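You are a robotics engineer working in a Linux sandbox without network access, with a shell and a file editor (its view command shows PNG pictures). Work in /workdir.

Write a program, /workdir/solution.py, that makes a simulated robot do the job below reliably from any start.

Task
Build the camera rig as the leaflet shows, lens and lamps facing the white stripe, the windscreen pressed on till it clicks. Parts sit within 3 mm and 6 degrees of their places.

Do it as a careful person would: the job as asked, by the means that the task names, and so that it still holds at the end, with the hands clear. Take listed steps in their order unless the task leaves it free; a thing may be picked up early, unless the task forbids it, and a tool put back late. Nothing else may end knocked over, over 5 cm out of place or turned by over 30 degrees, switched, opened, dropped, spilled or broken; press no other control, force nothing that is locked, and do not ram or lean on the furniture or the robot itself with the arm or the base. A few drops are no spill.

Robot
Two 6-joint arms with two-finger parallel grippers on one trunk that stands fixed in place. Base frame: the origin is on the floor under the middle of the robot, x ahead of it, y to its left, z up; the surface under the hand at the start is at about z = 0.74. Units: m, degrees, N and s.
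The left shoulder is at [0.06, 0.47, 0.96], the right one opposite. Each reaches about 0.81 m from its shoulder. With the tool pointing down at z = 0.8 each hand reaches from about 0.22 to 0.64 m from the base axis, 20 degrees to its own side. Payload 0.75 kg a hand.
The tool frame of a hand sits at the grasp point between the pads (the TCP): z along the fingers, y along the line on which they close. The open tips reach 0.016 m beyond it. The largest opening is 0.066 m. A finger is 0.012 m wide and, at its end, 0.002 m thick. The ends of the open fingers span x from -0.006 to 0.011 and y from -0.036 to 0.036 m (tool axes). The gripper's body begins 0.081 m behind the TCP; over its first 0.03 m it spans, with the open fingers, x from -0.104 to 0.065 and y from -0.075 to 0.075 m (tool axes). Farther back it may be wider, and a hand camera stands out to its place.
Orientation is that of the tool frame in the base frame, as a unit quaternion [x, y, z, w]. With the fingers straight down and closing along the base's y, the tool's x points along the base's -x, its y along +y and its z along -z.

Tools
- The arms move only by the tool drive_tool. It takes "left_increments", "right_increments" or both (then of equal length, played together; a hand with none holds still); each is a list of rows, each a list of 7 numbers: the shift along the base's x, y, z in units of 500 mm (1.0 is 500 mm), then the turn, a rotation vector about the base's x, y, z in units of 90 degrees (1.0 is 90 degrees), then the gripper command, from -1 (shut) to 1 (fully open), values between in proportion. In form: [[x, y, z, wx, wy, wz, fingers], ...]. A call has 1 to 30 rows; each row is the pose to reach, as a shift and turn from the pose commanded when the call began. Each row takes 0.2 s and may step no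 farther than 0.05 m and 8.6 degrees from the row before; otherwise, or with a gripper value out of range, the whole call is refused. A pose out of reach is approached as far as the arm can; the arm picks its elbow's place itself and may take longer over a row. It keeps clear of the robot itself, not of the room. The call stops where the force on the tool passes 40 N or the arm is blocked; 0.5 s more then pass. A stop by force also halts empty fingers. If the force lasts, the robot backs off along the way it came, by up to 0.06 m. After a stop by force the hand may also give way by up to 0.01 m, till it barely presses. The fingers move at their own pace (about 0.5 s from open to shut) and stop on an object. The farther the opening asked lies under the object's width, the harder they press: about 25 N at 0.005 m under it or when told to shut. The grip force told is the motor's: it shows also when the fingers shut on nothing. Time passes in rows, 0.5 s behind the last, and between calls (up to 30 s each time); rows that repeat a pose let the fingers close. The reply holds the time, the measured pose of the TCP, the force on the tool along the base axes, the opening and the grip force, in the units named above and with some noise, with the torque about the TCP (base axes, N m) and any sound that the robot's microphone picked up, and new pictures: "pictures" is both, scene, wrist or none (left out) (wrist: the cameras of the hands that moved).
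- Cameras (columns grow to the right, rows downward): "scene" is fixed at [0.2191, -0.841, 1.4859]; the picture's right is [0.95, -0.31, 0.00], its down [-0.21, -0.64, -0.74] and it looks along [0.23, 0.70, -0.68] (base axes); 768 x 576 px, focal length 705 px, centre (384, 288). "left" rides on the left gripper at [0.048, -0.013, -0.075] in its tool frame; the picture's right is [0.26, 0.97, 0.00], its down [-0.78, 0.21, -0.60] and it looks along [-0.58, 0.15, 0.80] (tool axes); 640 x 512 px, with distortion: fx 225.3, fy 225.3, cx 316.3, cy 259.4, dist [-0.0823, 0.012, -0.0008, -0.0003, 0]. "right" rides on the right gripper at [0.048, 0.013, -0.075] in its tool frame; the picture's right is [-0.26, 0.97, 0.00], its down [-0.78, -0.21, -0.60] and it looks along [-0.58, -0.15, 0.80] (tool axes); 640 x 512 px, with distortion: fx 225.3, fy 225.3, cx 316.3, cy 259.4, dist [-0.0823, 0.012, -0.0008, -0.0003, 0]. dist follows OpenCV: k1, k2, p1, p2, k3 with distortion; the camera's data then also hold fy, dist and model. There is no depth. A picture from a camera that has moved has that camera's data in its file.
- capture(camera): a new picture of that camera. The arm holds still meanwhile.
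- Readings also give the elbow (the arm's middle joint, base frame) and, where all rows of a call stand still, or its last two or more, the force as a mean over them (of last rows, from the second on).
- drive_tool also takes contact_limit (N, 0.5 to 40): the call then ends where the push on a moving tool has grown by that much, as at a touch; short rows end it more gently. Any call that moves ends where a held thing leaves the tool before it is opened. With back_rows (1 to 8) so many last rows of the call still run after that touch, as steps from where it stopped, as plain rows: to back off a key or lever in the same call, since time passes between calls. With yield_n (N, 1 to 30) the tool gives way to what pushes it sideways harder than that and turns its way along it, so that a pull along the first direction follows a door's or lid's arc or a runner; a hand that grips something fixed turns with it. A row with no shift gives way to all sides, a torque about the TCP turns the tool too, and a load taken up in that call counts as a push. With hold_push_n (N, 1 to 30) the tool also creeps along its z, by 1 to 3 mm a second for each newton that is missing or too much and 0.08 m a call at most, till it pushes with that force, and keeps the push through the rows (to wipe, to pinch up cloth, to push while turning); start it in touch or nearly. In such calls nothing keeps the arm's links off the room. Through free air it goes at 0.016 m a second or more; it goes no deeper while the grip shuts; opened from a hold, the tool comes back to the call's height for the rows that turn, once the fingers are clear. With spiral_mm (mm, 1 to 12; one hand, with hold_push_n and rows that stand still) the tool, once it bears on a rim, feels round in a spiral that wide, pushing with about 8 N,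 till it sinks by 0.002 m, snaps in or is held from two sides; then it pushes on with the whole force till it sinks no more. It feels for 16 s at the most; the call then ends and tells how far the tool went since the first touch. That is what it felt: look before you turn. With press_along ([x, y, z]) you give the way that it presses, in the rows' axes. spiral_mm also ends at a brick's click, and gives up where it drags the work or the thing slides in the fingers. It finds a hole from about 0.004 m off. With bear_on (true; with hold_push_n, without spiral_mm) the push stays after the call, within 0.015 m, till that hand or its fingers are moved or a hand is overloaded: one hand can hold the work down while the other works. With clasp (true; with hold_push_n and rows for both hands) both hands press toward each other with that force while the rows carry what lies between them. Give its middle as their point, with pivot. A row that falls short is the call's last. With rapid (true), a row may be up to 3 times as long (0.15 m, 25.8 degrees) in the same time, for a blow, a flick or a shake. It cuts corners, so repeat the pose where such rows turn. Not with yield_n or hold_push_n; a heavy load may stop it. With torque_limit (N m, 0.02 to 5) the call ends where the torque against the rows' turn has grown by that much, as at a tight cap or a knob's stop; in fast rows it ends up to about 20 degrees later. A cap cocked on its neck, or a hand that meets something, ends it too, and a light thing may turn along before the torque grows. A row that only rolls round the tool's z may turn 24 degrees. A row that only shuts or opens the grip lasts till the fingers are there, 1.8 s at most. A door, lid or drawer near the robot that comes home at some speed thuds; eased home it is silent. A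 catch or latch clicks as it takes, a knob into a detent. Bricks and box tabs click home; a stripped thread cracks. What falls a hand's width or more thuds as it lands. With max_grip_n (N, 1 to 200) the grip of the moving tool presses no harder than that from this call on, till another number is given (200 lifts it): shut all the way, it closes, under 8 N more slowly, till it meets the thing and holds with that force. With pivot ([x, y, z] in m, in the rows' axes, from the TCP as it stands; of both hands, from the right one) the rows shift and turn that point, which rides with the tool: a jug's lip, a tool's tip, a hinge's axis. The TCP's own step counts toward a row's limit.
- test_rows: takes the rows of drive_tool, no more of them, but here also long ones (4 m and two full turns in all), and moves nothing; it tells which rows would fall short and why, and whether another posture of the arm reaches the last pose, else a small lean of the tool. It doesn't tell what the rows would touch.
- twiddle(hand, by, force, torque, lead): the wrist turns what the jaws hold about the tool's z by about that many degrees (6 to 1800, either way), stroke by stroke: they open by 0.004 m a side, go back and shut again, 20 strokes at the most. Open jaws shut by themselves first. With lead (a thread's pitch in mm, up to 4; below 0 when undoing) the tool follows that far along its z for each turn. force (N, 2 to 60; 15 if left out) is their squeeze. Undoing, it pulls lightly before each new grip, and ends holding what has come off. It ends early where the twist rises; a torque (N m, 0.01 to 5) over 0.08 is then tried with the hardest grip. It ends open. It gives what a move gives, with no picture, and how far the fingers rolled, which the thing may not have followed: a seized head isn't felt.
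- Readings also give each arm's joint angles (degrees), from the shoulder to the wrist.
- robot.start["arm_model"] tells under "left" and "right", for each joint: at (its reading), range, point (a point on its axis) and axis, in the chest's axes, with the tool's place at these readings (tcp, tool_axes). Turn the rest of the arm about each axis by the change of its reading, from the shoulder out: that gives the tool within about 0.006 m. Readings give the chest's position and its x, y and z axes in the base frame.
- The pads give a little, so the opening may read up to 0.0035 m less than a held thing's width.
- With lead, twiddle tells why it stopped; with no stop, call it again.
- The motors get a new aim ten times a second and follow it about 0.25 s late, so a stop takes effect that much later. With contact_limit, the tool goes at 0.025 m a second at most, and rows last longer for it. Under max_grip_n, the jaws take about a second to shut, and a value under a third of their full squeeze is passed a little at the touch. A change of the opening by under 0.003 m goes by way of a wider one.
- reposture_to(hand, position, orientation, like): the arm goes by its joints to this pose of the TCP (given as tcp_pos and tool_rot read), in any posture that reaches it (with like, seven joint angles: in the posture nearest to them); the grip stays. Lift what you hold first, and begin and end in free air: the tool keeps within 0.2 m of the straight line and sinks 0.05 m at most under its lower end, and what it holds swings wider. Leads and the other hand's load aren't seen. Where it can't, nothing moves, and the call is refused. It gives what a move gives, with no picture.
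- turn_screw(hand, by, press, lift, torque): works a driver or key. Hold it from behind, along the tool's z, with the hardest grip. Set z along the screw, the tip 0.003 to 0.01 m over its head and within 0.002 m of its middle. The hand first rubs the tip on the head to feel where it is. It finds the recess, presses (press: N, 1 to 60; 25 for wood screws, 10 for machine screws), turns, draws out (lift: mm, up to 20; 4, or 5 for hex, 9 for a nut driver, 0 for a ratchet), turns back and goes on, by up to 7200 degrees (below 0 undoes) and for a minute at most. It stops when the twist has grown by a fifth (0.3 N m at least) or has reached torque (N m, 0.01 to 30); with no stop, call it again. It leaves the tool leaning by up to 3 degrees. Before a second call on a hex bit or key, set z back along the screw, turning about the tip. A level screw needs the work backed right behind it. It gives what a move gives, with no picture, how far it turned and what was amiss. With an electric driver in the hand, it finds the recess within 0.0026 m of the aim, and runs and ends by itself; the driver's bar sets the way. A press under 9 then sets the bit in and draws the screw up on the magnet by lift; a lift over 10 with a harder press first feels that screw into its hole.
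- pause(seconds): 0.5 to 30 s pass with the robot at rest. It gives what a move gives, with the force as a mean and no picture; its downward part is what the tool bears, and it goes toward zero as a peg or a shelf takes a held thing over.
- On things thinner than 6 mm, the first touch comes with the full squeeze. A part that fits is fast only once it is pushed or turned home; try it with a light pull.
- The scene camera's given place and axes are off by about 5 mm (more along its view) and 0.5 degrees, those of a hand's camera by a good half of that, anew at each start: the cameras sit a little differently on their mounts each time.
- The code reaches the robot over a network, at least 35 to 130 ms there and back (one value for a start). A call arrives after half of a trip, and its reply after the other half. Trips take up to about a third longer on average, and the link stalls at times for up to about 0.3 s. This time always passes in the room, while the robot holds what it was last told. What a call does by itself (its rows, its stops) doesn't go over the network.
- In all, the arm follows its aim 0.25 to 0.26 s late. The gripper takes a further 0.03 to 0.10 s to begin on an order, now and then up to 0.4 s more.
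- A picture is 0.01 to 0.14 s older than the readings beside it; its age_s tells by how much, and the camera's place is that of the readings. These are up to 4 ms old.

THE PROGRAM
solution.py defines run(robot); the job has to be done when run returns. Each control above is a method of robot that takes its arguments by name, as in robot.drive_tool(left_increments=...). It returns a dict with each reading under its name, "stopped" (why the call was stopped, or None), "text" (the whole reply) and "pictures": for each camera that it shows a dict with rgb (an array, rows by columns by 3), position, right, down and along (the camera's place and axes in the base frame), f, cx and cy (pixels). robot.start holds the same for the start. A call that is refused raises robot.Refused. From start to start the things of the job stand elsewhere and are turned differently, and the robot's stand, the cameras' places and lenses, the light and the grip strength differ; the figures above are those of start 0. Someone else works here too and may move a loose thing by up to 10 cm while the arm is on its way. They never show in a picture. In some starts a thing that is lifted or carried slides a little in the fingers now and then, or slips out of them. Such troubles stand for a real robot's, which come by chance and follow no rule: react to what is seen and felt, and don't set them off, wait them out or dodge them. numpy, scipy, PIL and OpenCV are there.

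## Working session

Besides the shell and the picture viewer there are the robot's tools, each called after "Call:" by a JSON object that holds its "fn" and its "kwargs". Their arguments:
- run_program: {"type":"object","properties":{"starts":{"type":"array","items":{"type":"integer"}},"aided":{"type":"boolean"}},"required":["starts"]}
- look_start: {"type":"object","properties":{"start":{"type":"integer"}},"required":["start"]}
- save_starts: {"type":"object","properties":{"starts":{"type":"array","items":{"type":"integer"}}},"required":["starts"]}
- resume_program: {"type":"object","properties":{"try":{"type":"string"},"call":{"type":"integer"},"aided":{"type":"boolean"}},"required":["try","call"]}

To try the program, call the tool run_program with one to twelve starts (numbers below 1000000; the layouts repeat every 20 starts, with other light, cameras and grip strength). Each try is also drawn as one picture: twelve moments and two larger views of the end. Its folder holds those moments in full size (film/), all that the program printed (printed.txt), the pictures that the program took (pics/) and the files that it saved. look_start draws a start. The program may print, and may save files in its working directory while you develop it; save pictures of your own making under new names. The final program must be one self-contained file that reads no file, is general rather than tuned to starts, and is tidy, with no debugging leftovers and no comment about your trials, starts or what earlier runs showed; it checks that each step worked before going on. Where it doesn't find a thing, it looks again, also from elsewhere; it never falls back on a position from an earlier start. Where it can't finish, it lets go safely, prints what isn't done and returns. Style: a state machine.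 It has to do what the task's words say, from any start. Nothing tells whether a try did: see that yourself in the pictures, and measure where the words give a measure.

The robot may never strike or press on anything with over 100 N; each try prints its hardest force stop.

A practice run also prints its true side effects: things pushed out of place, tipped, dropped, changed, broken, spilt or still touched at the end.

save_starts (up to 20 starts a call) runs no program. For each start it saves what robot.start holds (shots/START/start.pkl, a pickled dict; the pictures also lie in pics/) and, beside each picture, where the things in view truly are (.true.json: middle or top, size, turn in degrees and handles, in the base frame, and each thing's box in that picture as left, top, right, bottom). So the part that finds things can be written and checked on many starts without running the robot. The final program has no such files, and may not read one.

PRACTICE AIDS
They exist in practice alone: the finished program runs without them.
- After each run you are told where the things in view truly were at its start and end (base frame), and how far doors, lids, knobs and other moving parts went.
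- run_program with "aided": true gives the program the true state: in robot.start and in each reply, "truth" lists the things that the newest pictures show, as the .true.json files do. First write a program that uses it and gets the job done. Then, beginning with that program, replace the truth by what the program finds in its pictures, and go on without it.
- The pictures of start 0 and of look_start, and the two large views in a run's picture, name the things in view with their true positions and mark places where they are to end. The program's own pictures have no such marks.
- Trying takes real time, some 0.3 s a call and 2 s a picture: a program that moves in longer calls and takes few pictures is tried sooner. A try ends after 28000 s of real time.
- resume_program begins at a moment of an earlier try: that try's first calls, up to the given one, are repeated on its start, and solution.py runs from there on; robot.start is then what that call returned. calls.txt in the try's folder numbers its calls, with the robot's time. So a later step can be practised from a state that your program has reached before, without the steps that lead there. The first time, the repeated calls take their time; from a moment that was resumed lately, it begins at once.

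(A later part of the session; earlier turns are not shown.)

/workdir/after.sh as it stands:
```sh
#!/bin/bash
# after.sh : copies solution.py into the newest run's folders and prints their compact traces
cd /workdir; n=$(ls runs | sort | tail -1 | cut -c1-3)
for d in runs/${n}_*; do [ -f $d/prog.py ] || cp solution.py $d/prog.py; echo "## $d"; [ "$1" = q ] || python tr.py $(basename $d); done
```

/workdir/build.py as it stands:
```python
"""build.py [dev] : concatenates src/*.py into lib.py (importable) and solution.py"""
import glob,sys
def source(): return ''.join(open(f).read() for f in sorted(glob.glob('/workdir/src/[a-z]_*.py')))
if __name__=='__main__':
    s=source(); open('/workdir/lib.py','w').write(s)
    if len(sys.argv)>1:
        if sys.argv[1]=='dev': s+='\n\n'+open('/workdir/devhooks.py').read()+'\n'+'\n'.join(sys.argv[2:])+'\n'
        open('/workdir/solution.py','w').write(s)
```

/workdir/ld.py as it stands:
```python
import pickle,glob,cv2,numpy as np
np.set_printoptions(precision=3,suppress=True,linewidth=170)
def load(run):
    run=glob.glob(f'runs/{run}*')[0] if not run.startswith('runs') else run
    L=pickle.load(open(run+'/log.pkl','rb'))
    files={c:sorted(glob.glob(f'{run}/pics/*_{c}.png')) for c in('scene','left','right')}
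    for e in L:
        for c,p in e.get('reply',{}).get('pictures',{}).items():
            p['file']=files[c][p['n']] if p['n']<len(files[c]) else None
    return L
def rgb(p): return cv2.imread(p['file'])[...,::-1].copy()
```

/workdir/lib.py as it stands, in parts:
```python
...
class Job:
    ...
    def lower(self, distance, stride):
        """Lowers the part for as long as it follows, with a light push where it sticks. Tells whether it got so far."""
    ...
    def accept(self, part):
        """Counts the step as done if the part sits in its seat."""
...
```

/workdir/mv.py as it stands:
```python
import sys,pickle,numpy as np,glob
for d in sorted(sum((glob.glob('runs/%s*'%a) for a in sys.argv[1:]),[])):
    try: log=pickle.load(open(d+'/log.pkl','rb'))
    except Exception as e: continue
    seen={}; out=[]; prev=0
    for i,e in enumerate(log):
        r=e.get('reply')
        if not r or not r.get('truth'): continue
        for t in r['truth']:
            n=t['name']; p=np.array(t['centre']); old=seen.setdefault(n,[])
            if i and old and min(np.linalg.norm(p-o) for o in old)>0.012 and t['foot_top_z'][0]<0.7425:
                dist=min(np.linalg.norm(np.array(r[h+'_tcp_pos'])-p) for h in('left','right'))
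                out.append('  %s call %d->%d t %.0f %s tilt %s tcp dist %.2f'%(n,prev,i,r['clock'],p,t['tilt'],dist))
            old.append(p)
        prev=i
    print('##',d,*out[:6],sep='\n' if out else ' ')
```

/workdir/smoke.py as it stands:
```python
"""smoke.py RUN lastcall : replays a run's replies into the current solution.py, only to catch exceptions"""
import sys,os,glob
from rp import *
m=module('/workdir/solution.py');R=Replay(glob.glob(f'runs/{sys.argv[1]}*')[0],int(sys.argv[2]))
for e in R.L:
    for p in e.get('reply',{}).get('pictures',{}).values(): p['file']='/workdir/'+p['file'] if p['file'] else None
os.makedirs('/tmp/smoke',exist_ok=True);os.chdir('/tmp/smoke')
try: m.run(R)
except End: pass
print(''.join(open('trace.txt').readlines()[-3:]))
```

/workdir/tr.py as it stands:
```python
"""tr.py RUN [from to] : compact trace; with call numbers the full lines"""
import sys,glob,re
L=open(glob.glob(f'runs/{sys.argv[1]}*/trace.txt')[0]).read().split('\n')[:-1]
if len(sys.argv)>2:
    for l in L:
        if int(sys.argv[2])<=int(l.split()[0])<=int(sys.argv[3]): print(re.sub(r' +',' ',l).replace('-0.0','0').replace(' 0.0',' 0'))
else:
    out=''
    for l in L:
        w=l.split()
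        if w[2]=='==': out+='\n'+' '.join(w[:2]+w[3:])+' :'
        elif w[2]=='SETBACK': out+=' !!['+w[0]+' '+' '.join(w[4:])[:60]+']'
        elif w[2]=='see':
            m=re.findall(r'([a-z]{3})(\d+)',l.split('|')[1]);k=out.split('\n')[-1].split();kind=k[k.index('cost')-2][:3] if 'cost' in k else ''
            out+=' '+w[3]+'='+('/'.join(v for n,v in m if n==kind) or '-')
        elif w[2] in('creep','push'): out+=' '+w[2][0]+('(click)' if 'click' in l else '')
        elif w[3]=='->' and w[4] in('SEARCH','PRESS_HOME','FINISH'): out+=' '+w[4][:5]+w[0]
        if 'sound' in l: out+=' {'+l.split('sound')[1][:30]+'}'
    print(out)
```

```bash
cd /workdir && export OMP_NUM_THREADS=1 OPENBLAS_NUM_THREADS=1; python build.py dev "MAX_CLOCK=1300"
(timeout 500 python p1.py 2 4 6 18 > /tmp/a.txt 2>&1 & timeout 500 python smoke.py 014_start40 60 > /tmp/b.txt 2>&1; wait; cat /tmp/a.txt /tmp/b.txt | cut -c1-260)
```

```text
2 17s ris:L10/8.3>R20/2.3 rem:R10/0.1 cam:R20/2.2 dri:R40/2.9 bat:R20/1.7 hol:R30/1.7 mic:L40/1.9 - pol:L20/0.6 pol:R10/0.1 lam:L20/0.5 lam:R30/5.3>R10/0.2 bat:L20/2.1 bat:R20/1.8 fil:L20/1.6 fil:R10/0.9
4 15s ris:R20/1.8 rem:R10/0.1 cam:R0/1.5 dri:R20/1.4 bat:R0/1.0 hol:R20/1.4 mic:L30/0.8 - pol:L10/0.1 pol:R10/0.1 lam:R30/7.9 lam:L50/13.2>R10/0.1 bat:L10/1.0 bat:R0/1.2 fil:L10/0.9 fil:R10/0.9
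6 16s ris:L20/2.8 rem:R30/5.9 cam:R30/3.5 dri:R50/4.0 bat:R30/2.6 hol:R40/2.6 mic:L30/0.8 - pol:L10/0.1 pol:R10/0.2 lam:L0/0.6 lam:R10/0.6 bat:L10/1.0 bat:L0/5.4>R10/1.4 fil:L10/0.9 fil:R10/1.1
18 14s ris:L20/2.4 rem:R10/0.3 cam:R10/1.9 dri:R30/2.7 bat:L30/2.7 hol:L20/1.3 mic:L30/0.8 win:R40/2.9 pol:L10/0.1 pol:R10/0.1 lam:L10/0.4 lam:R10/0.1 bat:L0/1.0 bat:R70/9.5>R0/1.0 fil:L10/0.9 fil:R10/0.9
 recent call last):
  File "/workdir/solution.py", line 2492, in run
    try: job.run()
         ~~~~~~~^^
  File "/workdir/solution.py", line 1941, in run
    state = getattr(self, state.name.lower())()
  File "/workdir/solution.py", line 2460, in wrapped
    try: r = f()
             ~^^
  File "/workdir/solution.py", line 2372, in check
    if not self.let_go().confirms(part) and self.absent(part):
           ~~~~~~~~~~~^^
  File "/workdir/solution.py", line 2121, in let_go
    return self.see(self.back_off(look=True), doubtful=[part])
           ~~~~~~~~^^^^^^^^^^^^^^^^^^^^^^^^^^^^^^^^^^^^^^^^^^^
  File "/workdir/solution.py", line 2483, in seen
    v = see(reply, *a, **kw)
  File "/workdir/solution.py", line 1984, in see
    view = self.world.view(self.name, reply["pictures"][self.name], calibrate)
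                                      ~~~~~~~~~~~~~~~~~^^^^^^^^^^^
KeyError: 'right'

clock 74 calls 23 real 41 cpu 41 {'riser': 0}
21 73   push 2 miss 0.5 -0.3 1.1 -0.3 -0.7 -0.4 | F 0.7 -1.0 0.5 w 49.4
22 74   grip 2 seat 0.0 -0.0 0.6 0.0 0.0 0.0 | F -2.7 -4.0 -1.4 w 49.4
23 74   travel 5 seat 0.0 -0.0 0.6 0.0 0.0 0.0 | F 2.8 2.0 -0.3 w 58.6
```

Call:
{"fn": "run_program", "kwargs": {"starts": [58,42,44], "aided": true}}

```text
start 58: the program ran to its end; ended at 699 s after 358 calls; force stops 0; side effects: none; picture: runs/015_start58/film.png
truly, at the start (base frame, m): rig base middle [0.47, 0.0, 0.751], turned -90.0 degrees; camera riser middle [0.355, -0.044, 0.758], turned -101.0 degrees; video camera middle [0.272, -0.122, 0.773], turned -90.0 degrees; blue battery middle [0.503, 0.349, 0.764], turned -37.0 degrees; memory drive middle [0.336, -0.228, 0.768], turned -95.0 degrees; microphone holder middle [0.25, 0.001, 0.757], turned -128.0 degrees; pencil microphone middle [0.608, 0.151, 0.772], turned 169.0 degrees; shutter remote middle [0.253, -0.26, 0.768], turned -162.0 degrees; lamp pole middle [0.336, 0.219, 0.788], turned -103.0 degrees; panel lamp middle [0.617, 0.378, 0.777], turned 159.0 degrees; amber filter middle [0.355, 0.307, 0.781], turned -103.0 degrees; blue battery middle [0.448, 0.306, 0.764], turned -76.0 degrees; lamp pole middle [0.405, -0.242, 0.788], turned -95.0 degrees; panel lamp middle [0.552, -0.452, 0.777], turned -145.0 degrees; amber filter middle [0.398, -0.332, 0.781], turned -95.0 degrees; blue battery middle [0.493, -0.211, 0.756], turned -1.0 degrees
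truly, at the end (base frame, m): rig base middle [0.47, 0.0, 0.751], turned -90.0 degrees; camera riser middle [0.47, 0.0, 0.772], turned -90.0 degrees; video camera middle [0.455, -0.001, 0.813], turned -90.0 degrees; blue battery middle [0.475, 0.135, 0.884], turned -90.0 degrees; memory drive middle [0.47, 0.039, 0.846], turned 90.0 degrees; microphone holder middle [0.47, 0.003, 0.853], turned -180.0 degrees; pencil microphone middle [0.471, 0.003, 0.885], turned -179.0 degrees; shutter remote middle [0.44, -0.085, 0.776], turned 90.0 degrees; lamp pole middle [0.47, 0.135, 0.788], turned -90.0 degrees; panel lamp middle [0.47, 0.135, 0.853], turned -90.0 degrees; amber filter middle [0.459, 0.134, 0.877], turned -90.0 degrees; blue battery middle [0.471, -0.037, 0.84], turned -90.0 degrees; lamp pole middle [0.47, -0.135, 0.788], turned -90.0 degrees; panel lamp middle [0.47, -0.135, 0.853], turned -90.0 degrees; amber filter middle [0.458, -0.135, 0.877], turned -90.0 degrees; blue battery middle [0.475, -0.135, 0.884], turned -90.0 degrees
camera battery: the part lies the other way round
microphone: the part isn't in its place
microphone: the part isn't in its place
microphone: the part isn't in its place
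right battery: the part lies the other way round
The rig is built.
clock 699 calls 358 real 1172 cpu 129 {'riser': 0, 'remote': 0, 'camera': 0, 'drive': 1, 'camera battery': 2, 'holder': 0, 'microphone': 3, 'windscreen': 0, 'left pole': 0, 'right pole': 0, 'left lamp': 0, 'right lamp': 0, 'left battery': 0, 'right battery': 1, 'left filter': 0, 'right filter': 0}

start 42: the program ran to its end; ended at 658 s after 328 calls; force stops 0; side effects: none; picture: runs/015_start42/film.png
truly, at the start (base frame, m): rig base middle [0.528, -0.049, 0.751], turned -88.0 degrees; camera riser middle [0.584, 0.226, 0.758], turned -116.0 degrees; video camera middle [0.346, -0.079, 0.773], turned 159.0 degrees; blue battery middle [0.367, 0.007, 0.764], turned 26.0 degrees; memory drive middle [0.345, -0.243, 0.768], turned -104.0 degrees; microphone holder middle [0.574, -0.4, 0.757], turned 26.0 degrees; pencil microphone middle [0.665, 0.148, 0.772], turned -84.0 degrees; shutter remote middle [0.581, -0.336, 0.768], turned -66.0 degrees; lamp pole middle [0.407, 0.137, 0.788], turned -85.0 degrees; panel lamp middle [0.52, 0.187, 0.777], turned -87.0 degrees; amber filter middle [0.397, 0.227, 0.781], turned -85.0 degrees; blue battery middle [0.346, 0.338, 0.764], turned 17.0 degrees; lamp pole middle [0.411, -0.268, 0.788], turned -104.0 degrees; panel lamp middle [0.704, -0.415, 0.777], turned -8.0 degrees; amber filter middle [0.39, -0.356, 0.781], turned -104.0 degrees; blue battery middle [0.665, -0.298, 0.764], turned -56.0 degrees
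truly, at the end (base frame, m): rig base middle [0.528, -0.049, 0.751], turned -88.0 degrees; camera riser middle [0.528, -0.048, 0.772], turned 93.0 degrees; video camera middle [0.513, -0.049, 0.813], turned -87.0 degrees; blue battery middle [0.531, -0.084, 0.84], turned -87.0 degrees; memory drive middle [0.525, -0.008, 0.846], turned -87.0 degrees; microphone holder middle [0.528, -0.045, 0.853], turned -177.0 degrees; pencil microphone middle [0.529, -0.045, 0.885], turned -109.0 degrees; shutter remote middle [0.501, -0.135, 0.776], turned -88.0 degrees; lamp pole middle [0.523, 0.086, 0.788], turned 2.0 degrees; panel lamp middle [0.523, 0.086, 0.853], turned -87.0 degrees; amber filter middle [0.511, 0.085, 0.877], turned -87.0 degrees; blue battery middle [0.527, 0.086, 0.884], turned -87.0 degrees; lamp pole middle [0.533, -0.183, 0.788], turned -178.0 degrees; panel lamp middle [0.533, -0.183, 0.853], turned -87.0 degrees; amber filter middle [0.522, -0.184, 0.877], turned -87.0 degrees; blue battery middle [0.538, -0.183, 0.884], turned -86.0 degrees
camera: the fingers missed the part
The rig is built.
clock 657 calls 328 real 1116 cpu 122 {'riser': 0, 'remote': 0, 'camera': 1, 'drive': 0, 'camera battery': 0, 'holder': 0, 'microphone': 0, 'windscreen': 0, 'left pole': 0, 'right pole': 0, 'left lamp': 0, 'right lamp': 0, 'left battery': 0, 'right battery': 0, 'left filter': 0, 'right filter': 0}

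start 44: the program ran to its end; ended at 448 s after 220 calls; force stops 0; side effects: none; picture: runs/015_start44/film.png
truly, at the start (base frame, m): rig base middle [0.446, -0.052, 0.751], turned -93.0 degrees; camera riser middle [0.308, 0.082, 0.758], turned -11.0 degrees; video camera middle [0.289, -0.134, 0.773], turned -99.0 degrees; blue battery middle [0.271, -0.005, 0.764], turned -103.0 degrees; memory drive middle [0.352, -0.275, 0.768], turned -91.0 degrees; microphone holder middle [0.584, -0.146, 0.757], turned -112.0 degrees; pencil microphone middle [0.424, 0.457, 0.772], turned 62.0 degrees; shutter remote middle [0.514, -0.352, 0.768], turned 153.0 degrees; lamp pole middle [0.439, 0.218, 0.788], turned -92.0 degrees; panel lamp middle [0.584, 0.004, 0.777], turned -87.0 degrees; amber filter middle [0.441, 0.308, 0.781], turned -92.0 degrees; blue battery middle [0.522, 0.218, 0.764], turned -1.0 degrees; lamp pole middle [0.422, -0.285, 0.788], turned -91.0 degrees; panel lamp middle [0.703, -0.267, 0.777], turned 152.0 degrees; amber filter middle [0.421, -0.375, 0.781], turned -91.0 degrees; blue battery middle [0.287, -0.462, 0.764], turned 79.0 degrees
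truly, at the end (base frame, m): rig base middle [0.446, -0.052, 0.751], turned -93.0 degrees; camera riser middle [0.445, -0.053, 0.772], turned -93.0 degrees; video camera middle [0.43, -0.052, 0.813], turned -92.0 degrees; blue battery middle [0.444, -0.089, 0.84], turned -92.0 degrees; memory drive middle [0.447, -0.013, 0.846], turned -93.0 degrees; microphone holder middle [0.446, -0.05, 0.853], turned -92.0 degrees; pencil microphone middle [0.446, -0.049, 0.885], turned -77.0 degrees; shutter remote middle [0.411, -0.136, 0.776], turned 87.0 degrees; panel lamp middle [0.452, 0.082, 0.853], turned -93.0 degrees; amber filter middle [0.44, 0.308, 0.781], turned -92.0 degrees; blue battery middle [0.522, 0.218, 0.764], turned -1.0 degrees; lamp pole middle [0.439, -0.187, 0.788], turned -93.0 degrees; panel lamp middle [0.568, -0.168, 0.758], turned 85.0 degrees; amber filter middle [0.421, -0.375, 0.781], turned -91.0 degrees; blue battery middle [0.287, -0.462, 0.764], turned 79.0 degrees; green windscreen middle [0.446, -0.049, 0.913], turned 1.0 degrees
drive: out of reach
microphone: the part isn't in its place
right lamp: stopped in row 10 (right hand): the held thing left the tool; the commanded pose is now the measured one
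right lamp: no way to take the part
right lamp: no way to take the part
right lamp: no way to take the part
right lamp: no way to take the part
Not done: right lamp, left battery, right battery, left filter, right filter
clock 448 calls 220 real 743 cpu 99 {'riser': 0, 'remote': 0, 'camera': 0, 'drive': 1, 'camera battery': 0, 'holder': 0, 'microphone': 1, 'windscreen': 0, 'left pole': 0, 'right pole': 0, 'left lamp': 0, 'right lamp': 10}
```

```bash
cd /workdir && ./after.sh | cut -c1-210
```

```text
## runs/015_start42
 SEARC6 l6=- l7=- l8=- l9=-
11 60 riser riser left cost 8.3 stop lean 11>10 w 38 : l10=75 l11=72 c c l12=77 l13=72 p p l14=78
24 96 riser riser right cost 2.6 seats lean 20>20 w 50 : r6=85 r7=80 c r8=75 r9=82 r10=82 c r11=81 c PRESS34 p r12=80
38 127 remote remote right cost 0.1 seats lean 10>10 w 28 : r13=70 r14=69 c r15=84 r16=84 r17=86 c r18=86 c p PRESS48 p r19=81
52 150 camera camera right cost 2.1 seats lean 20>20 w 42 : r20=74 r21=74 c c !![58 the fingers missed the part]
59 162 camera camera right cost 2.1 seats lean 20>20 w 42 : r22=75 r23=73 c r24=75 r25=74 r26=73 c r27=73 c c c p p PRESS75 p p r28=64
80 193 drive drive right cost 2.9 seats lean 39>40 w 22 : r29=86 r30=82 c r31=90 r32=89 r33=88 c r34=87 c p PRESS91 p r35=78
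96 222 camera battery battery right cost 1.6 seats lean 20>19 w 33 : r36=95 r37=94 c r38=94 r39=85 r40=87 c r41=87 c c PRESS107 p r42=88
112 255 holder holder right cost 1.7 seats lean 30>30 w 28 : r43=87 r44=90 c r45=92 r46=84 r47=83 c r48=85 c c c p PRESS125 p r49=90
130 288 microphone microphone left cost 2.0 seats lean 40>40 w 20 : l15=66 l16=69 c l17=78 l18=79 l19=77 c l20=77 c p PRESS141 p p l21=73
146 319 windscreen windscreen right cost 0.9 seats lean 30>29 w 36 : r50=84 r51=80 c r52=88 r53=63 r54=68 c r55=67 c c p p r56=66 r57=68 c c c c p p r58=68 r59=66 c c c c p p PRESS174 { snap} p r60=72
179 373 left pole pole left cost 0.6 seats lean 20>20 w 16 : l22=82 l23=67 c c l24=73 l25=82 l26=86 c l27=83 c c PRESS191 p l28=82
195 407 right pole pole right cost 0.1 seats lean 10>10 w 16 : r61=65 r62=60 c r63=75 r64=87 r65=82 c r66=82 c c p PRESS209 p r67=86
213 439 left lamp lamp left cost 0.5 seats lean 20>20 w 36 : l29=73 l30=75 c l31=76 l32=75 l33=75 c l34=75 c c c c PRESS226 p l35=75
231 471 right lamp lamp right cost 5.2 stop lean 20>20 w 36 : r68=74 r69=77 c r70=76 r71=71 p p r72=78
245 503 right lamp lamp right cost 0.1 seats lean 10>10 w 36 : r73=73 r74=76 c r75=73 r76=75 r77=74 c r78=74 c c PRESS255 p r79=78
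259 527 left battery battery left cost 2.2 seats lean 20>20 w 33 : l36=92 l37=94 c l38=96 l39=85 l40=87 c l41=88 c p PRESS270 p l42=89
275 562 right battery battery right cost 1.8 seats lean 20>20 w 33 : r80=90 r81=93 c r82=91 r83=87 r84=88 c r85=86 c c p PRESS287 p r86=89
292 592 left filter filter left cost 1.8 seats lean 22>20 w 30 : l43=78 l44=79 c l45=89 l46=80 l47=83 c l48=80 c PRESS302 p l49=82
309 624 right filter filter right cost 0.9 seats lean 8>10 w 30 : r87=70 r88=76 c r89=81 r90=80 r91=79 c r92=79 c p PRESS320 p r93=80 FINIS328
## runs/015_start44

6 16 riser riser right cost 1.7 seats lean 20>20 w 50 : r6=88 r7=82 c r8=85 r9=79 r10=86 c r11=83 c c c PRESS18 p r12=85
22 66 remote remote right cost 0.1 seats lean 0>0 w 28 : r13=79 r14=72 c c r15=71 r16=89 r17=88 c r18=88 c c c c p PRESS37 p r19=85
41 96 camera camera right cost 1.4 seats lean 0>0 w 42 : r20=78 r21=85 c r22=89 r23=82 r24=81 c r25=82 c c p PRESS53 p r26=73
58 125 drive drive right cost 1.3 seats lean 10>10 w 10 : r27=87 r28=85 c r29=91 r30=83 r31=87 c r32=86 c p PRESS68 p !![71 out of reach]
71 149 camera battery battery right cost 0.9 seats lean 0>1 w 15 : r33=91 r34=90 c r35=87 r36=89 r37=88 c r38=84 c PRESS80 p r39=91
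85 174 holder holder right cost 1.3 seats lean 20>20 w 28 : r40=88 r41=87 c r42=92 r43=93 r44=91 c r45=90 c c c c PRESS97 p p r46=94
102 200 microphone microphone left cost 0.8 seats lean 30>30 w 20 : l6=71 l7=64 c c l8=78 l9=78 l10=80 c l11=80 c c c PRESS116 p l12=75 !![121 the part isn't in its place]
121 236 microphone microphone right cost 0.1 seats lean 9>10 w 20 : r47=72 r48=64 c c c r49=76 r50=74 r51=75 c r52=73 c c p PRESS135 p p r53=83
141 272 windscreen windscreen right cost 0.5 seats lean 20>20 w 36 : r54=84 r55=70 c r56=64 r57=65 r58=70 c r59=79 c c c c PRESS153 { snap} p r60=87
158 301 left pole pole left cost 0.1 seats lean 10>10 w 16 : l13=85 l14=81 c l15=78 l16=89 l17=84 c l18=85 c c PRESS169 p l19=83
173 329 right pole pole right cost 0.1 seats lean 10>10 w 16 : r61=76 r62=80 c r63=85 r64=89 r65=91 c r66=92 c PRESS183 p r67=86
187 354 left lamp lamp left cost 4.9 seats lean 50>50 w 36 : l20=83 l21=81 c l22=77 l23=78 l24=79 c l25=81 c PRESS197 p l26=75
201 384 right lamp lamp right cost 3.7 seats lean 30>30 w 36 : r68=84 r69=82 c r70=83 !![208 stopped in row 10 (right hand): the held thing left the tool] SEARC209 r71=- r72=- !![211 no way to take the part] SE
## runs/015_start58

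6 16 riser riser left cost 2.6 seats lean 20>20 w 38 : l6=81 l7=76 c l8=77 l9=76 l10=74 c l11=74 c p PRESS17 p p l12=76 r6=-
24 74 remote remote right cost 0.2 seats lean 0>0 w 28 : r7=72 r8=65 c r9=85 r10=89 r11=88 c r12=88 c c c c p PRESS37 p r13=85
42 103 camera camera right cost 1.9 seats lean 10>10 w 42 : r14=77 r15=79 c r16=85 r17=80 r18=80 c r19=79 c PRESS51 p r20=70
55 129 drive drive right cost 2.6 seats lean 30>30 w 10 : r21=81 r22=81 c r23=82 r24=95 p p r25=90 r26=- r27=-
69 165 drive drive left cost 1.3 seats lean 20>20 w 22 : l13=92 l14=95 c l15=90 l16=88 l17=85 c l18=84 c c c PRESS81 p l19=82 r28=-
88 205 camera battery battery right cost 1.5 seats lean 20>20 w 15 : r29=44 SEARC89 r30=-
90 213 camera battery battery right cost 7.2 stop lean 2>0 w 15 : r31=93 !![91 the part lies the other way round]
91 224 camera battery battery left cost 3.1 seats lean 40>40 w 15 : l20=92 l21=82 c l22=91 l23=88 l24=90 c l25=88 c c c p PRESS105 p l26=86
110 260 holder holder right cost 1.5 seats lean 30>30 w 28 : r32=90 r33=89 c c r34=91 r35=86 r36=86 c r37=88 c c c p PRESS127 p r38=93
130 295 microphone microphone left cost 0.8 seats lean 30>30 w 20 : l27=68 l28=61 c l29=79 l30=77 l31=80 c l32=78 c p PRESS141 p l33=78 !![146 the part isn't in its place]
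146 325 microphone microphone left cost 0.5 seats lean 25>30 w 20 : l34=76 l35=69 c l36=73 l37=71 l38=74 c l39=75 c PRESS155 p l40=76 !![159 the part isn't in its place]
159 347 microphone microphone right cost 0.6 seats lean 26>30 w 20 : r39=78 r40=66 c r41=76 r42=76 r43=78 c r44=79 c c c p PRESS172 p r45=81 !![178 the part isn't in its place]
178 379 microphone microphone right cost 0.5 seats lean 25>30 w 20 : r46=77 r47=72 c r48=81 r49=72 r50=79 c r51=79 c c c p PRESS190 p r52=70
194 403 windscreen windscreen right cost 2.9 seats lean 40>40 w 36 : r53=80 r54=86 c r55=90 r56=73 r57=73 c r58=80 c c PRESS204 { snap} p r59=73
210 430 left pole pole left cost 0.1 seats lean 10>10 w 16 : l41=76 l42=78 c l43=72 l44=82 l45=79 c l46=82 c c c c PRESS223 p l47=85
228 460 right pole pole right cost 0.1 seats lean 10>10 w 16 : r60=73 r61=80 c r62=83 r63=88 r64=92 c r65=92 c c c c PRESS241 p r66=88
245 488 left lamp lamp left cost 0.6 seats lean 10>10 w 36 : l48=77 l49=80 c l50=81 l51=79 l52=78 c l53=78 c PRESS255 p l54=75
259 518 right lamp lamp right cost 0.1 seats lean 10>10 w 36 : r67=80 r68=79 c c c r69=80 r70=80 r71=80 c r72=79 c c c PRESS273 p p r73=75
278 548 left battery battery left cost 1.0 seats lean 10>10 w 15 : l55=82 l56=85 c l57=88 l58=86 l59=91 c l60=89 c c c p PRESS291 p l61=89
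296 581 right battery battery right cost 11.8 stop lean 41>50 w 19 : r74=52 !![299 the part lies the other way round]
299 593 right battery battery right cost 4.8 seats lean 19>70 w 15 : r75=85 r76=86 c r77=93 r78=89 r79=90 c r80=93 c PRESS311 p r81=82
316 628 left filter filter left cost 0.9 seats lean 12>10 w 30 : l62=76 l63=75 c l64=90 l65=83 l66=81 c l67=82 c c c p PRESS329 p l68=83
335 662 right filter filter right cost 0.8 seats lean 8>10 w 30 : r82=75 r83=81 c c r84=89 r85=88 r86=88 c r87=84 c c c c p PRESS350 p r88=86 FINIS358
```

View /workdir/runs/015_start44/film.png

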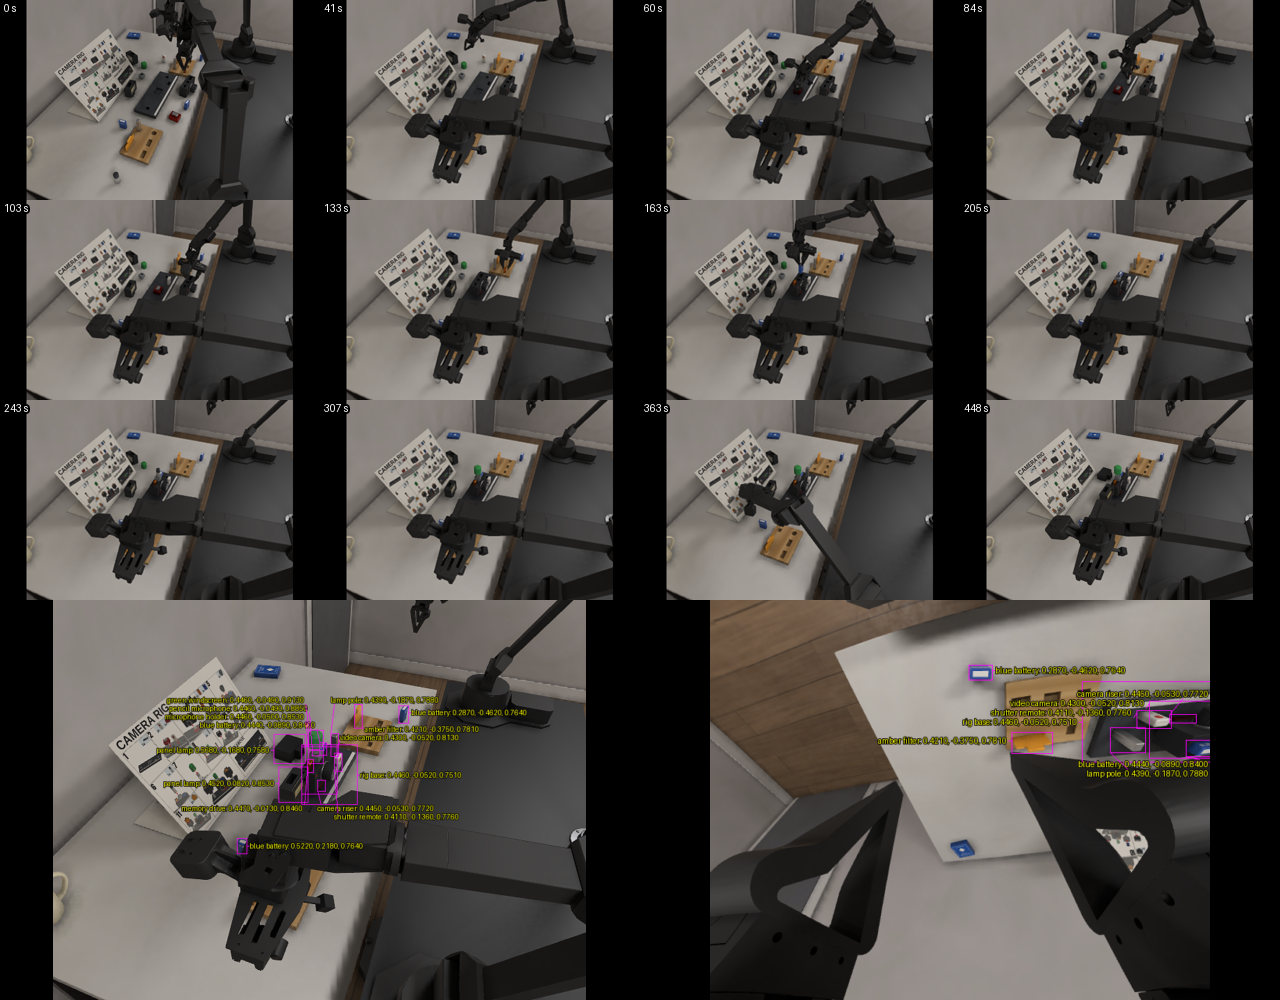

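```bash
cd /workdir; export OMP_NUM_THREADS=1 OPENBLAS_NUM_THREADS=1; rm -rf /tmp/snap/01[34]*; (python rp.py 015_start58 > /dev/null 2>&1 & (python rp.py 015_start44 >/dev/null 2>&1; python rp.py 015_start42 70 > /dev/null 2>&1); wait); python tr.py 015_start58 141 146; python tr.py 015_start58 155 159;  python tr.py 015_start58 174 178; python tr.py 015_start44 116 121; python tr.py 015_start42 53 58;  python tr.py 015_start44 69 71; python mv.py 015; df -h /tmp | tail -1
```

```text
141 319 push 1 miss -3.3 -1.4 10.2 -0.2 0.6 0 | F 0.8 -0.2 0.4 w 18.5
141 319 insert -> PRESS_HOME
142 320 slide 2 miss -2.0 -0.5 5.1 0.2 0.2 0 | F 0.8 -1.7 2.8 w 18.5
143 321 slide 1 miss -1.3 0 1.3 0.3 0.1 0 | F 0.6 -1.3 2.4 w 18.5
143 321 press_home -> CHECK
144 322 push 2 miss -1.1 -0.3 1.7 0.4 0.2 0 | F 1.7 -2.0 -0.2 w 18.5
145 323 grip 2 seat 0 0 0.8 0 0 0 | F 1.6 -1.4 -0.3 w 27.3
146 325 travel 5 seat 0 0 0.8 0 0 0 | F 5.3 -5.0 0.5 w 27.3
146 325 see l33 seat 0.8 0.2 -4.0 -3.8 3.4 0 | hol82 mic78
146 325 SETBACK check the part isn't in its place
146 325 recover -> CHOOSE
146 325 == microphone microphone left cost 0.5 seats lean 25>30 w 20
155 342 creep 2 miss 0 -0.6 8.9 -0.5 0.1 0 | F 1.3 -0.7 1.4 w 18.5
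155 342 insert -> PRESS_HOME
156 343 slide 2 miss 0.1 -0.7 1.0 -0.4 -0.1 0 | F 0.4 -2.0 1.7 w 18.5
156 343 press_home -> CHECK
157 344 push 2 miss -0.2 -0.6 0.7 -0.2 0.1 0 | F 1.5 -1.6 -0.5 w 18.5
158 345 grip 2 seat 0 0 0.4 0 0 0 | F 2.7 -3.7 0.7 w 27.3
159 347 travel 5 seat 0 0 0.4 0 0 0 | F 5.0 -5.2 0 w 27.3
159 347 see l40 seat 0.4 0.4 -5.0 -5.7 3.0 0 | hol86 mic76
159 347 SETBACK check the part isn't in its place
159 347 recover -> CHOOSE
159 347 == microphone microphone right cost 0.6 seats lean 26>30 w 20
174 374 slide 1 miss 0.9 -1.3 2.9 -0.2 0 0 | F 2.3 2.2 2.7 w 18.7
175 375 slide 1 miss 0.4 -0.9 -0.1 -0.1 0 0 | F 1.4 1.8 2.7 w 18.7
175 375 press_home -> CHECK
176 376 push 2 miss 0.6 -0.9 -0.2 -0.2 0.1 0 | F 1.6 2.1 -1.0 w 18.3
177 377 grip 2 seat 0 0 0 0 0 0 | F 1.4 2.3 0.6 w 27.5
178 379 travel 5 seat 0 0 0 0 0 0 | F 4.6 6.5 -0.9 w 27.5
178 379 see r45 seat -0.3 0.2 -3.7 -4.3 -2.8 0 | hol87 mic81
178 379 SETBACK check the part isn't in its place
178 379 recover -> CHOOSE
178 379 == microphone microphone right cost 0.5 seats lean 25>30 w 20
116 230 creep 2 miss -0.8 -0.6 10.3 -0.1 0.2 0 | F -1.4 1.6 1.6 w 18.3
116 230 insert -> PRESS_HOME
117 232 slide 2 miss 1.2 0.7 2.4 0.1 0 0 | F 0 -0.8 1.3 w 18.3
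118 232 slide 1 miss 1.5 0.7 -0.3 0 0 0 | F 0.6 -0.1 1.7 w 18.3
118 232 press_home -> CHECK
119 233 push 2 miss 1.1 0.2 -0.7 0 0.1 0 | F 2.6 -3.7 -1.1 w 18.3
120 234 grip 2 seat 0 0 0 0 0 0 | F 2.5 -3.4 -0.3 w 27.1
121 236 travel 5 seat 0 0 0 0 0 0 | F 4.1 -6.1 -1.0 w 27.1
121 236 see l12 seat 0.7 0.1 -3.7 -3.3 2.7 0 | hol80 mic75
121 236 SETBACK check the part isn't in its place
121 236 recover -> CHOOSE
121 236 == microphone microphone right cost 0.1 seats lean 9>10 w 20
53 153 travel 8 tool 2.5 -1.2 -51.7 -0.1 -0.1 -0.2 | F 2.9 3.7 -2.0 w 55.9
53 153 see r20 tool 3.1 -2.8 -51.3 -0.1 -0.4 -0.5 | cam74
54 156 travel 7 tool -0.8 -2.1 -12.8 0.2 0 0 | F 0 0.3 0.9 w 55.9
54 156 see r21 tool -0.7 -2.2 -12.7 0.1 -0.1 0.1 | cam74
55 158 creep 2 tool 1.4 -2.9 0.9 0.5 0 -0.2 | F -1.5 -2.5 2.8 w 55.8
56 158 creep 1 tool -0.3 1.0 1.7 -0.6 -0.3 0 | F -1.1 -0.1 1.4 w 55.9
56 158 approach -> GRASP
57 160 grip 2 tool -0.5 1.4 1.9 -0.7 -0.4 0.1 | F -1.2 1.0 3.8 w 45.6
58 161 grip 2 tool -0.4 1.8 2.3 -0.8 -0.4 0.2 | F 0.1 0.9 0.9 w 55.8
58 161 SETBACK grasp the fingers missed the part
69 147 slide 5 miss -2.9 0.5 1.4 0.3 -0.9 0.2 | F 4.0 4.9 7.5 w 8.9
69 147 press_home -> CHECK
70 147 push 1 miss -2.0 1.2 3.4 0.3 -1.2 0.1 | F -7.7 -9.2 -3.1 w 8.9
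71 149 grip 2 seat 0 0 1.7 0 0 0 | F -1.4 -2.5 0.4 w 17.7
71 149 SETBACK check out of reach
71 149 recover -> CHOOSE
71 149 choose -> CHOOSE
71 149 == camera battery battery right cost 0.9 seats lean 0>1 w 15
##
runs/015_start42
  camera riser call 19->20 t 92 [0.311 0.042 0.759] tilt 1 tcp dist 0.01
  panel lamp call 240->241 t 498 [ 0.308 -0.118  0.777] tilt 0 tcp dist 0.02
##
runs/015_start44
  parts block call 5->6 t 16 [ 0.381 -0.334  0.749] tilt 0 tcp dist 0.30
  panel lamp call 207->208 t 401 [ 0.568 -0.168  0.758] tilt 90 tcp dist 0.16
##
runs/015_start58
  parts block call 6->7 t 42 [0.308 0.277 0.749] tilt 0 tcp dist 0.33
  memory drive call 62->63 t 153 [0.345 0.022 0.762] tilt 1 tcp dist 0.03
/dev/vda        252G  3.6G   78G   5% /
```

```bash
cd /workdir && cat sv3.py; python sv3.py 015_start58 microphone 110 4 l28 l29 l33 l40 r45 r52
```

```text
"""sv3.py RUN kind[index] size zoom pics : crops round a thing; prints its best local fit"""
from tv import *
import sys
ims=[];size,z=int(sys.argv[3]),int(sys.argv[4]);k=sys.argv[2];i=0
if k[-1].isdigit(): k,i=k[:-1],int(k[-1])
for n in sys.argv[5:]:
    d=snap(sys.argv[1],n.rstrip('-'));W,v=d['world'],d['view'];b=W.of_kind(k)[i];kw=dict(mask=False,bodies=[Body('drive',pose(p=(9,9,9)))]) if n[-1]=='-' else {}
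    ims.append(crop(W,v,b,size,z,**kw));cv2.putText(ims[-1],n,(4,14),0,.5,(0,255,255),1)
    s,p=W.trial(v,b.shape,b.place(),spread(4,3),[b]);print(n,'%.2f'%s,(gap(inv(b.place())@p,np.eye(4))*U).round(1),'T',(b.T[:3,3]*1e3).round(1))
mont(ims,min(len(ims),max(1,1290//ims[0].shape[1])),'v/a.png')
l28 0.66 [ 2.   1.5 -2.   2.7 -4.6 -0.2] T [614.7 149.4 740.1]
l29 0.70 [-0.1  0.1 -0.   1.9  0.4 -0. ] T [26.5  0.4 43.9]
l33 0.79 [-2.2  0.8 -1.2  1.6  0.6  0.3] T [ 0.8  0.2 13. ]
l40 0.77 [-0.6  0.1 -1.2  0.8 -0.8 -0.4] T [ 0.4  0.4 12. ]
r45 0.77 [ -2.  -10.2  -2.2  -7.8   1.   -0.7] T [-0.3  0.2 13.3]
r52 0.78 [-2.5 -7.6 -3.5 -3.5  0.4  0.2] T [-1.6  2.1 14.2]
```

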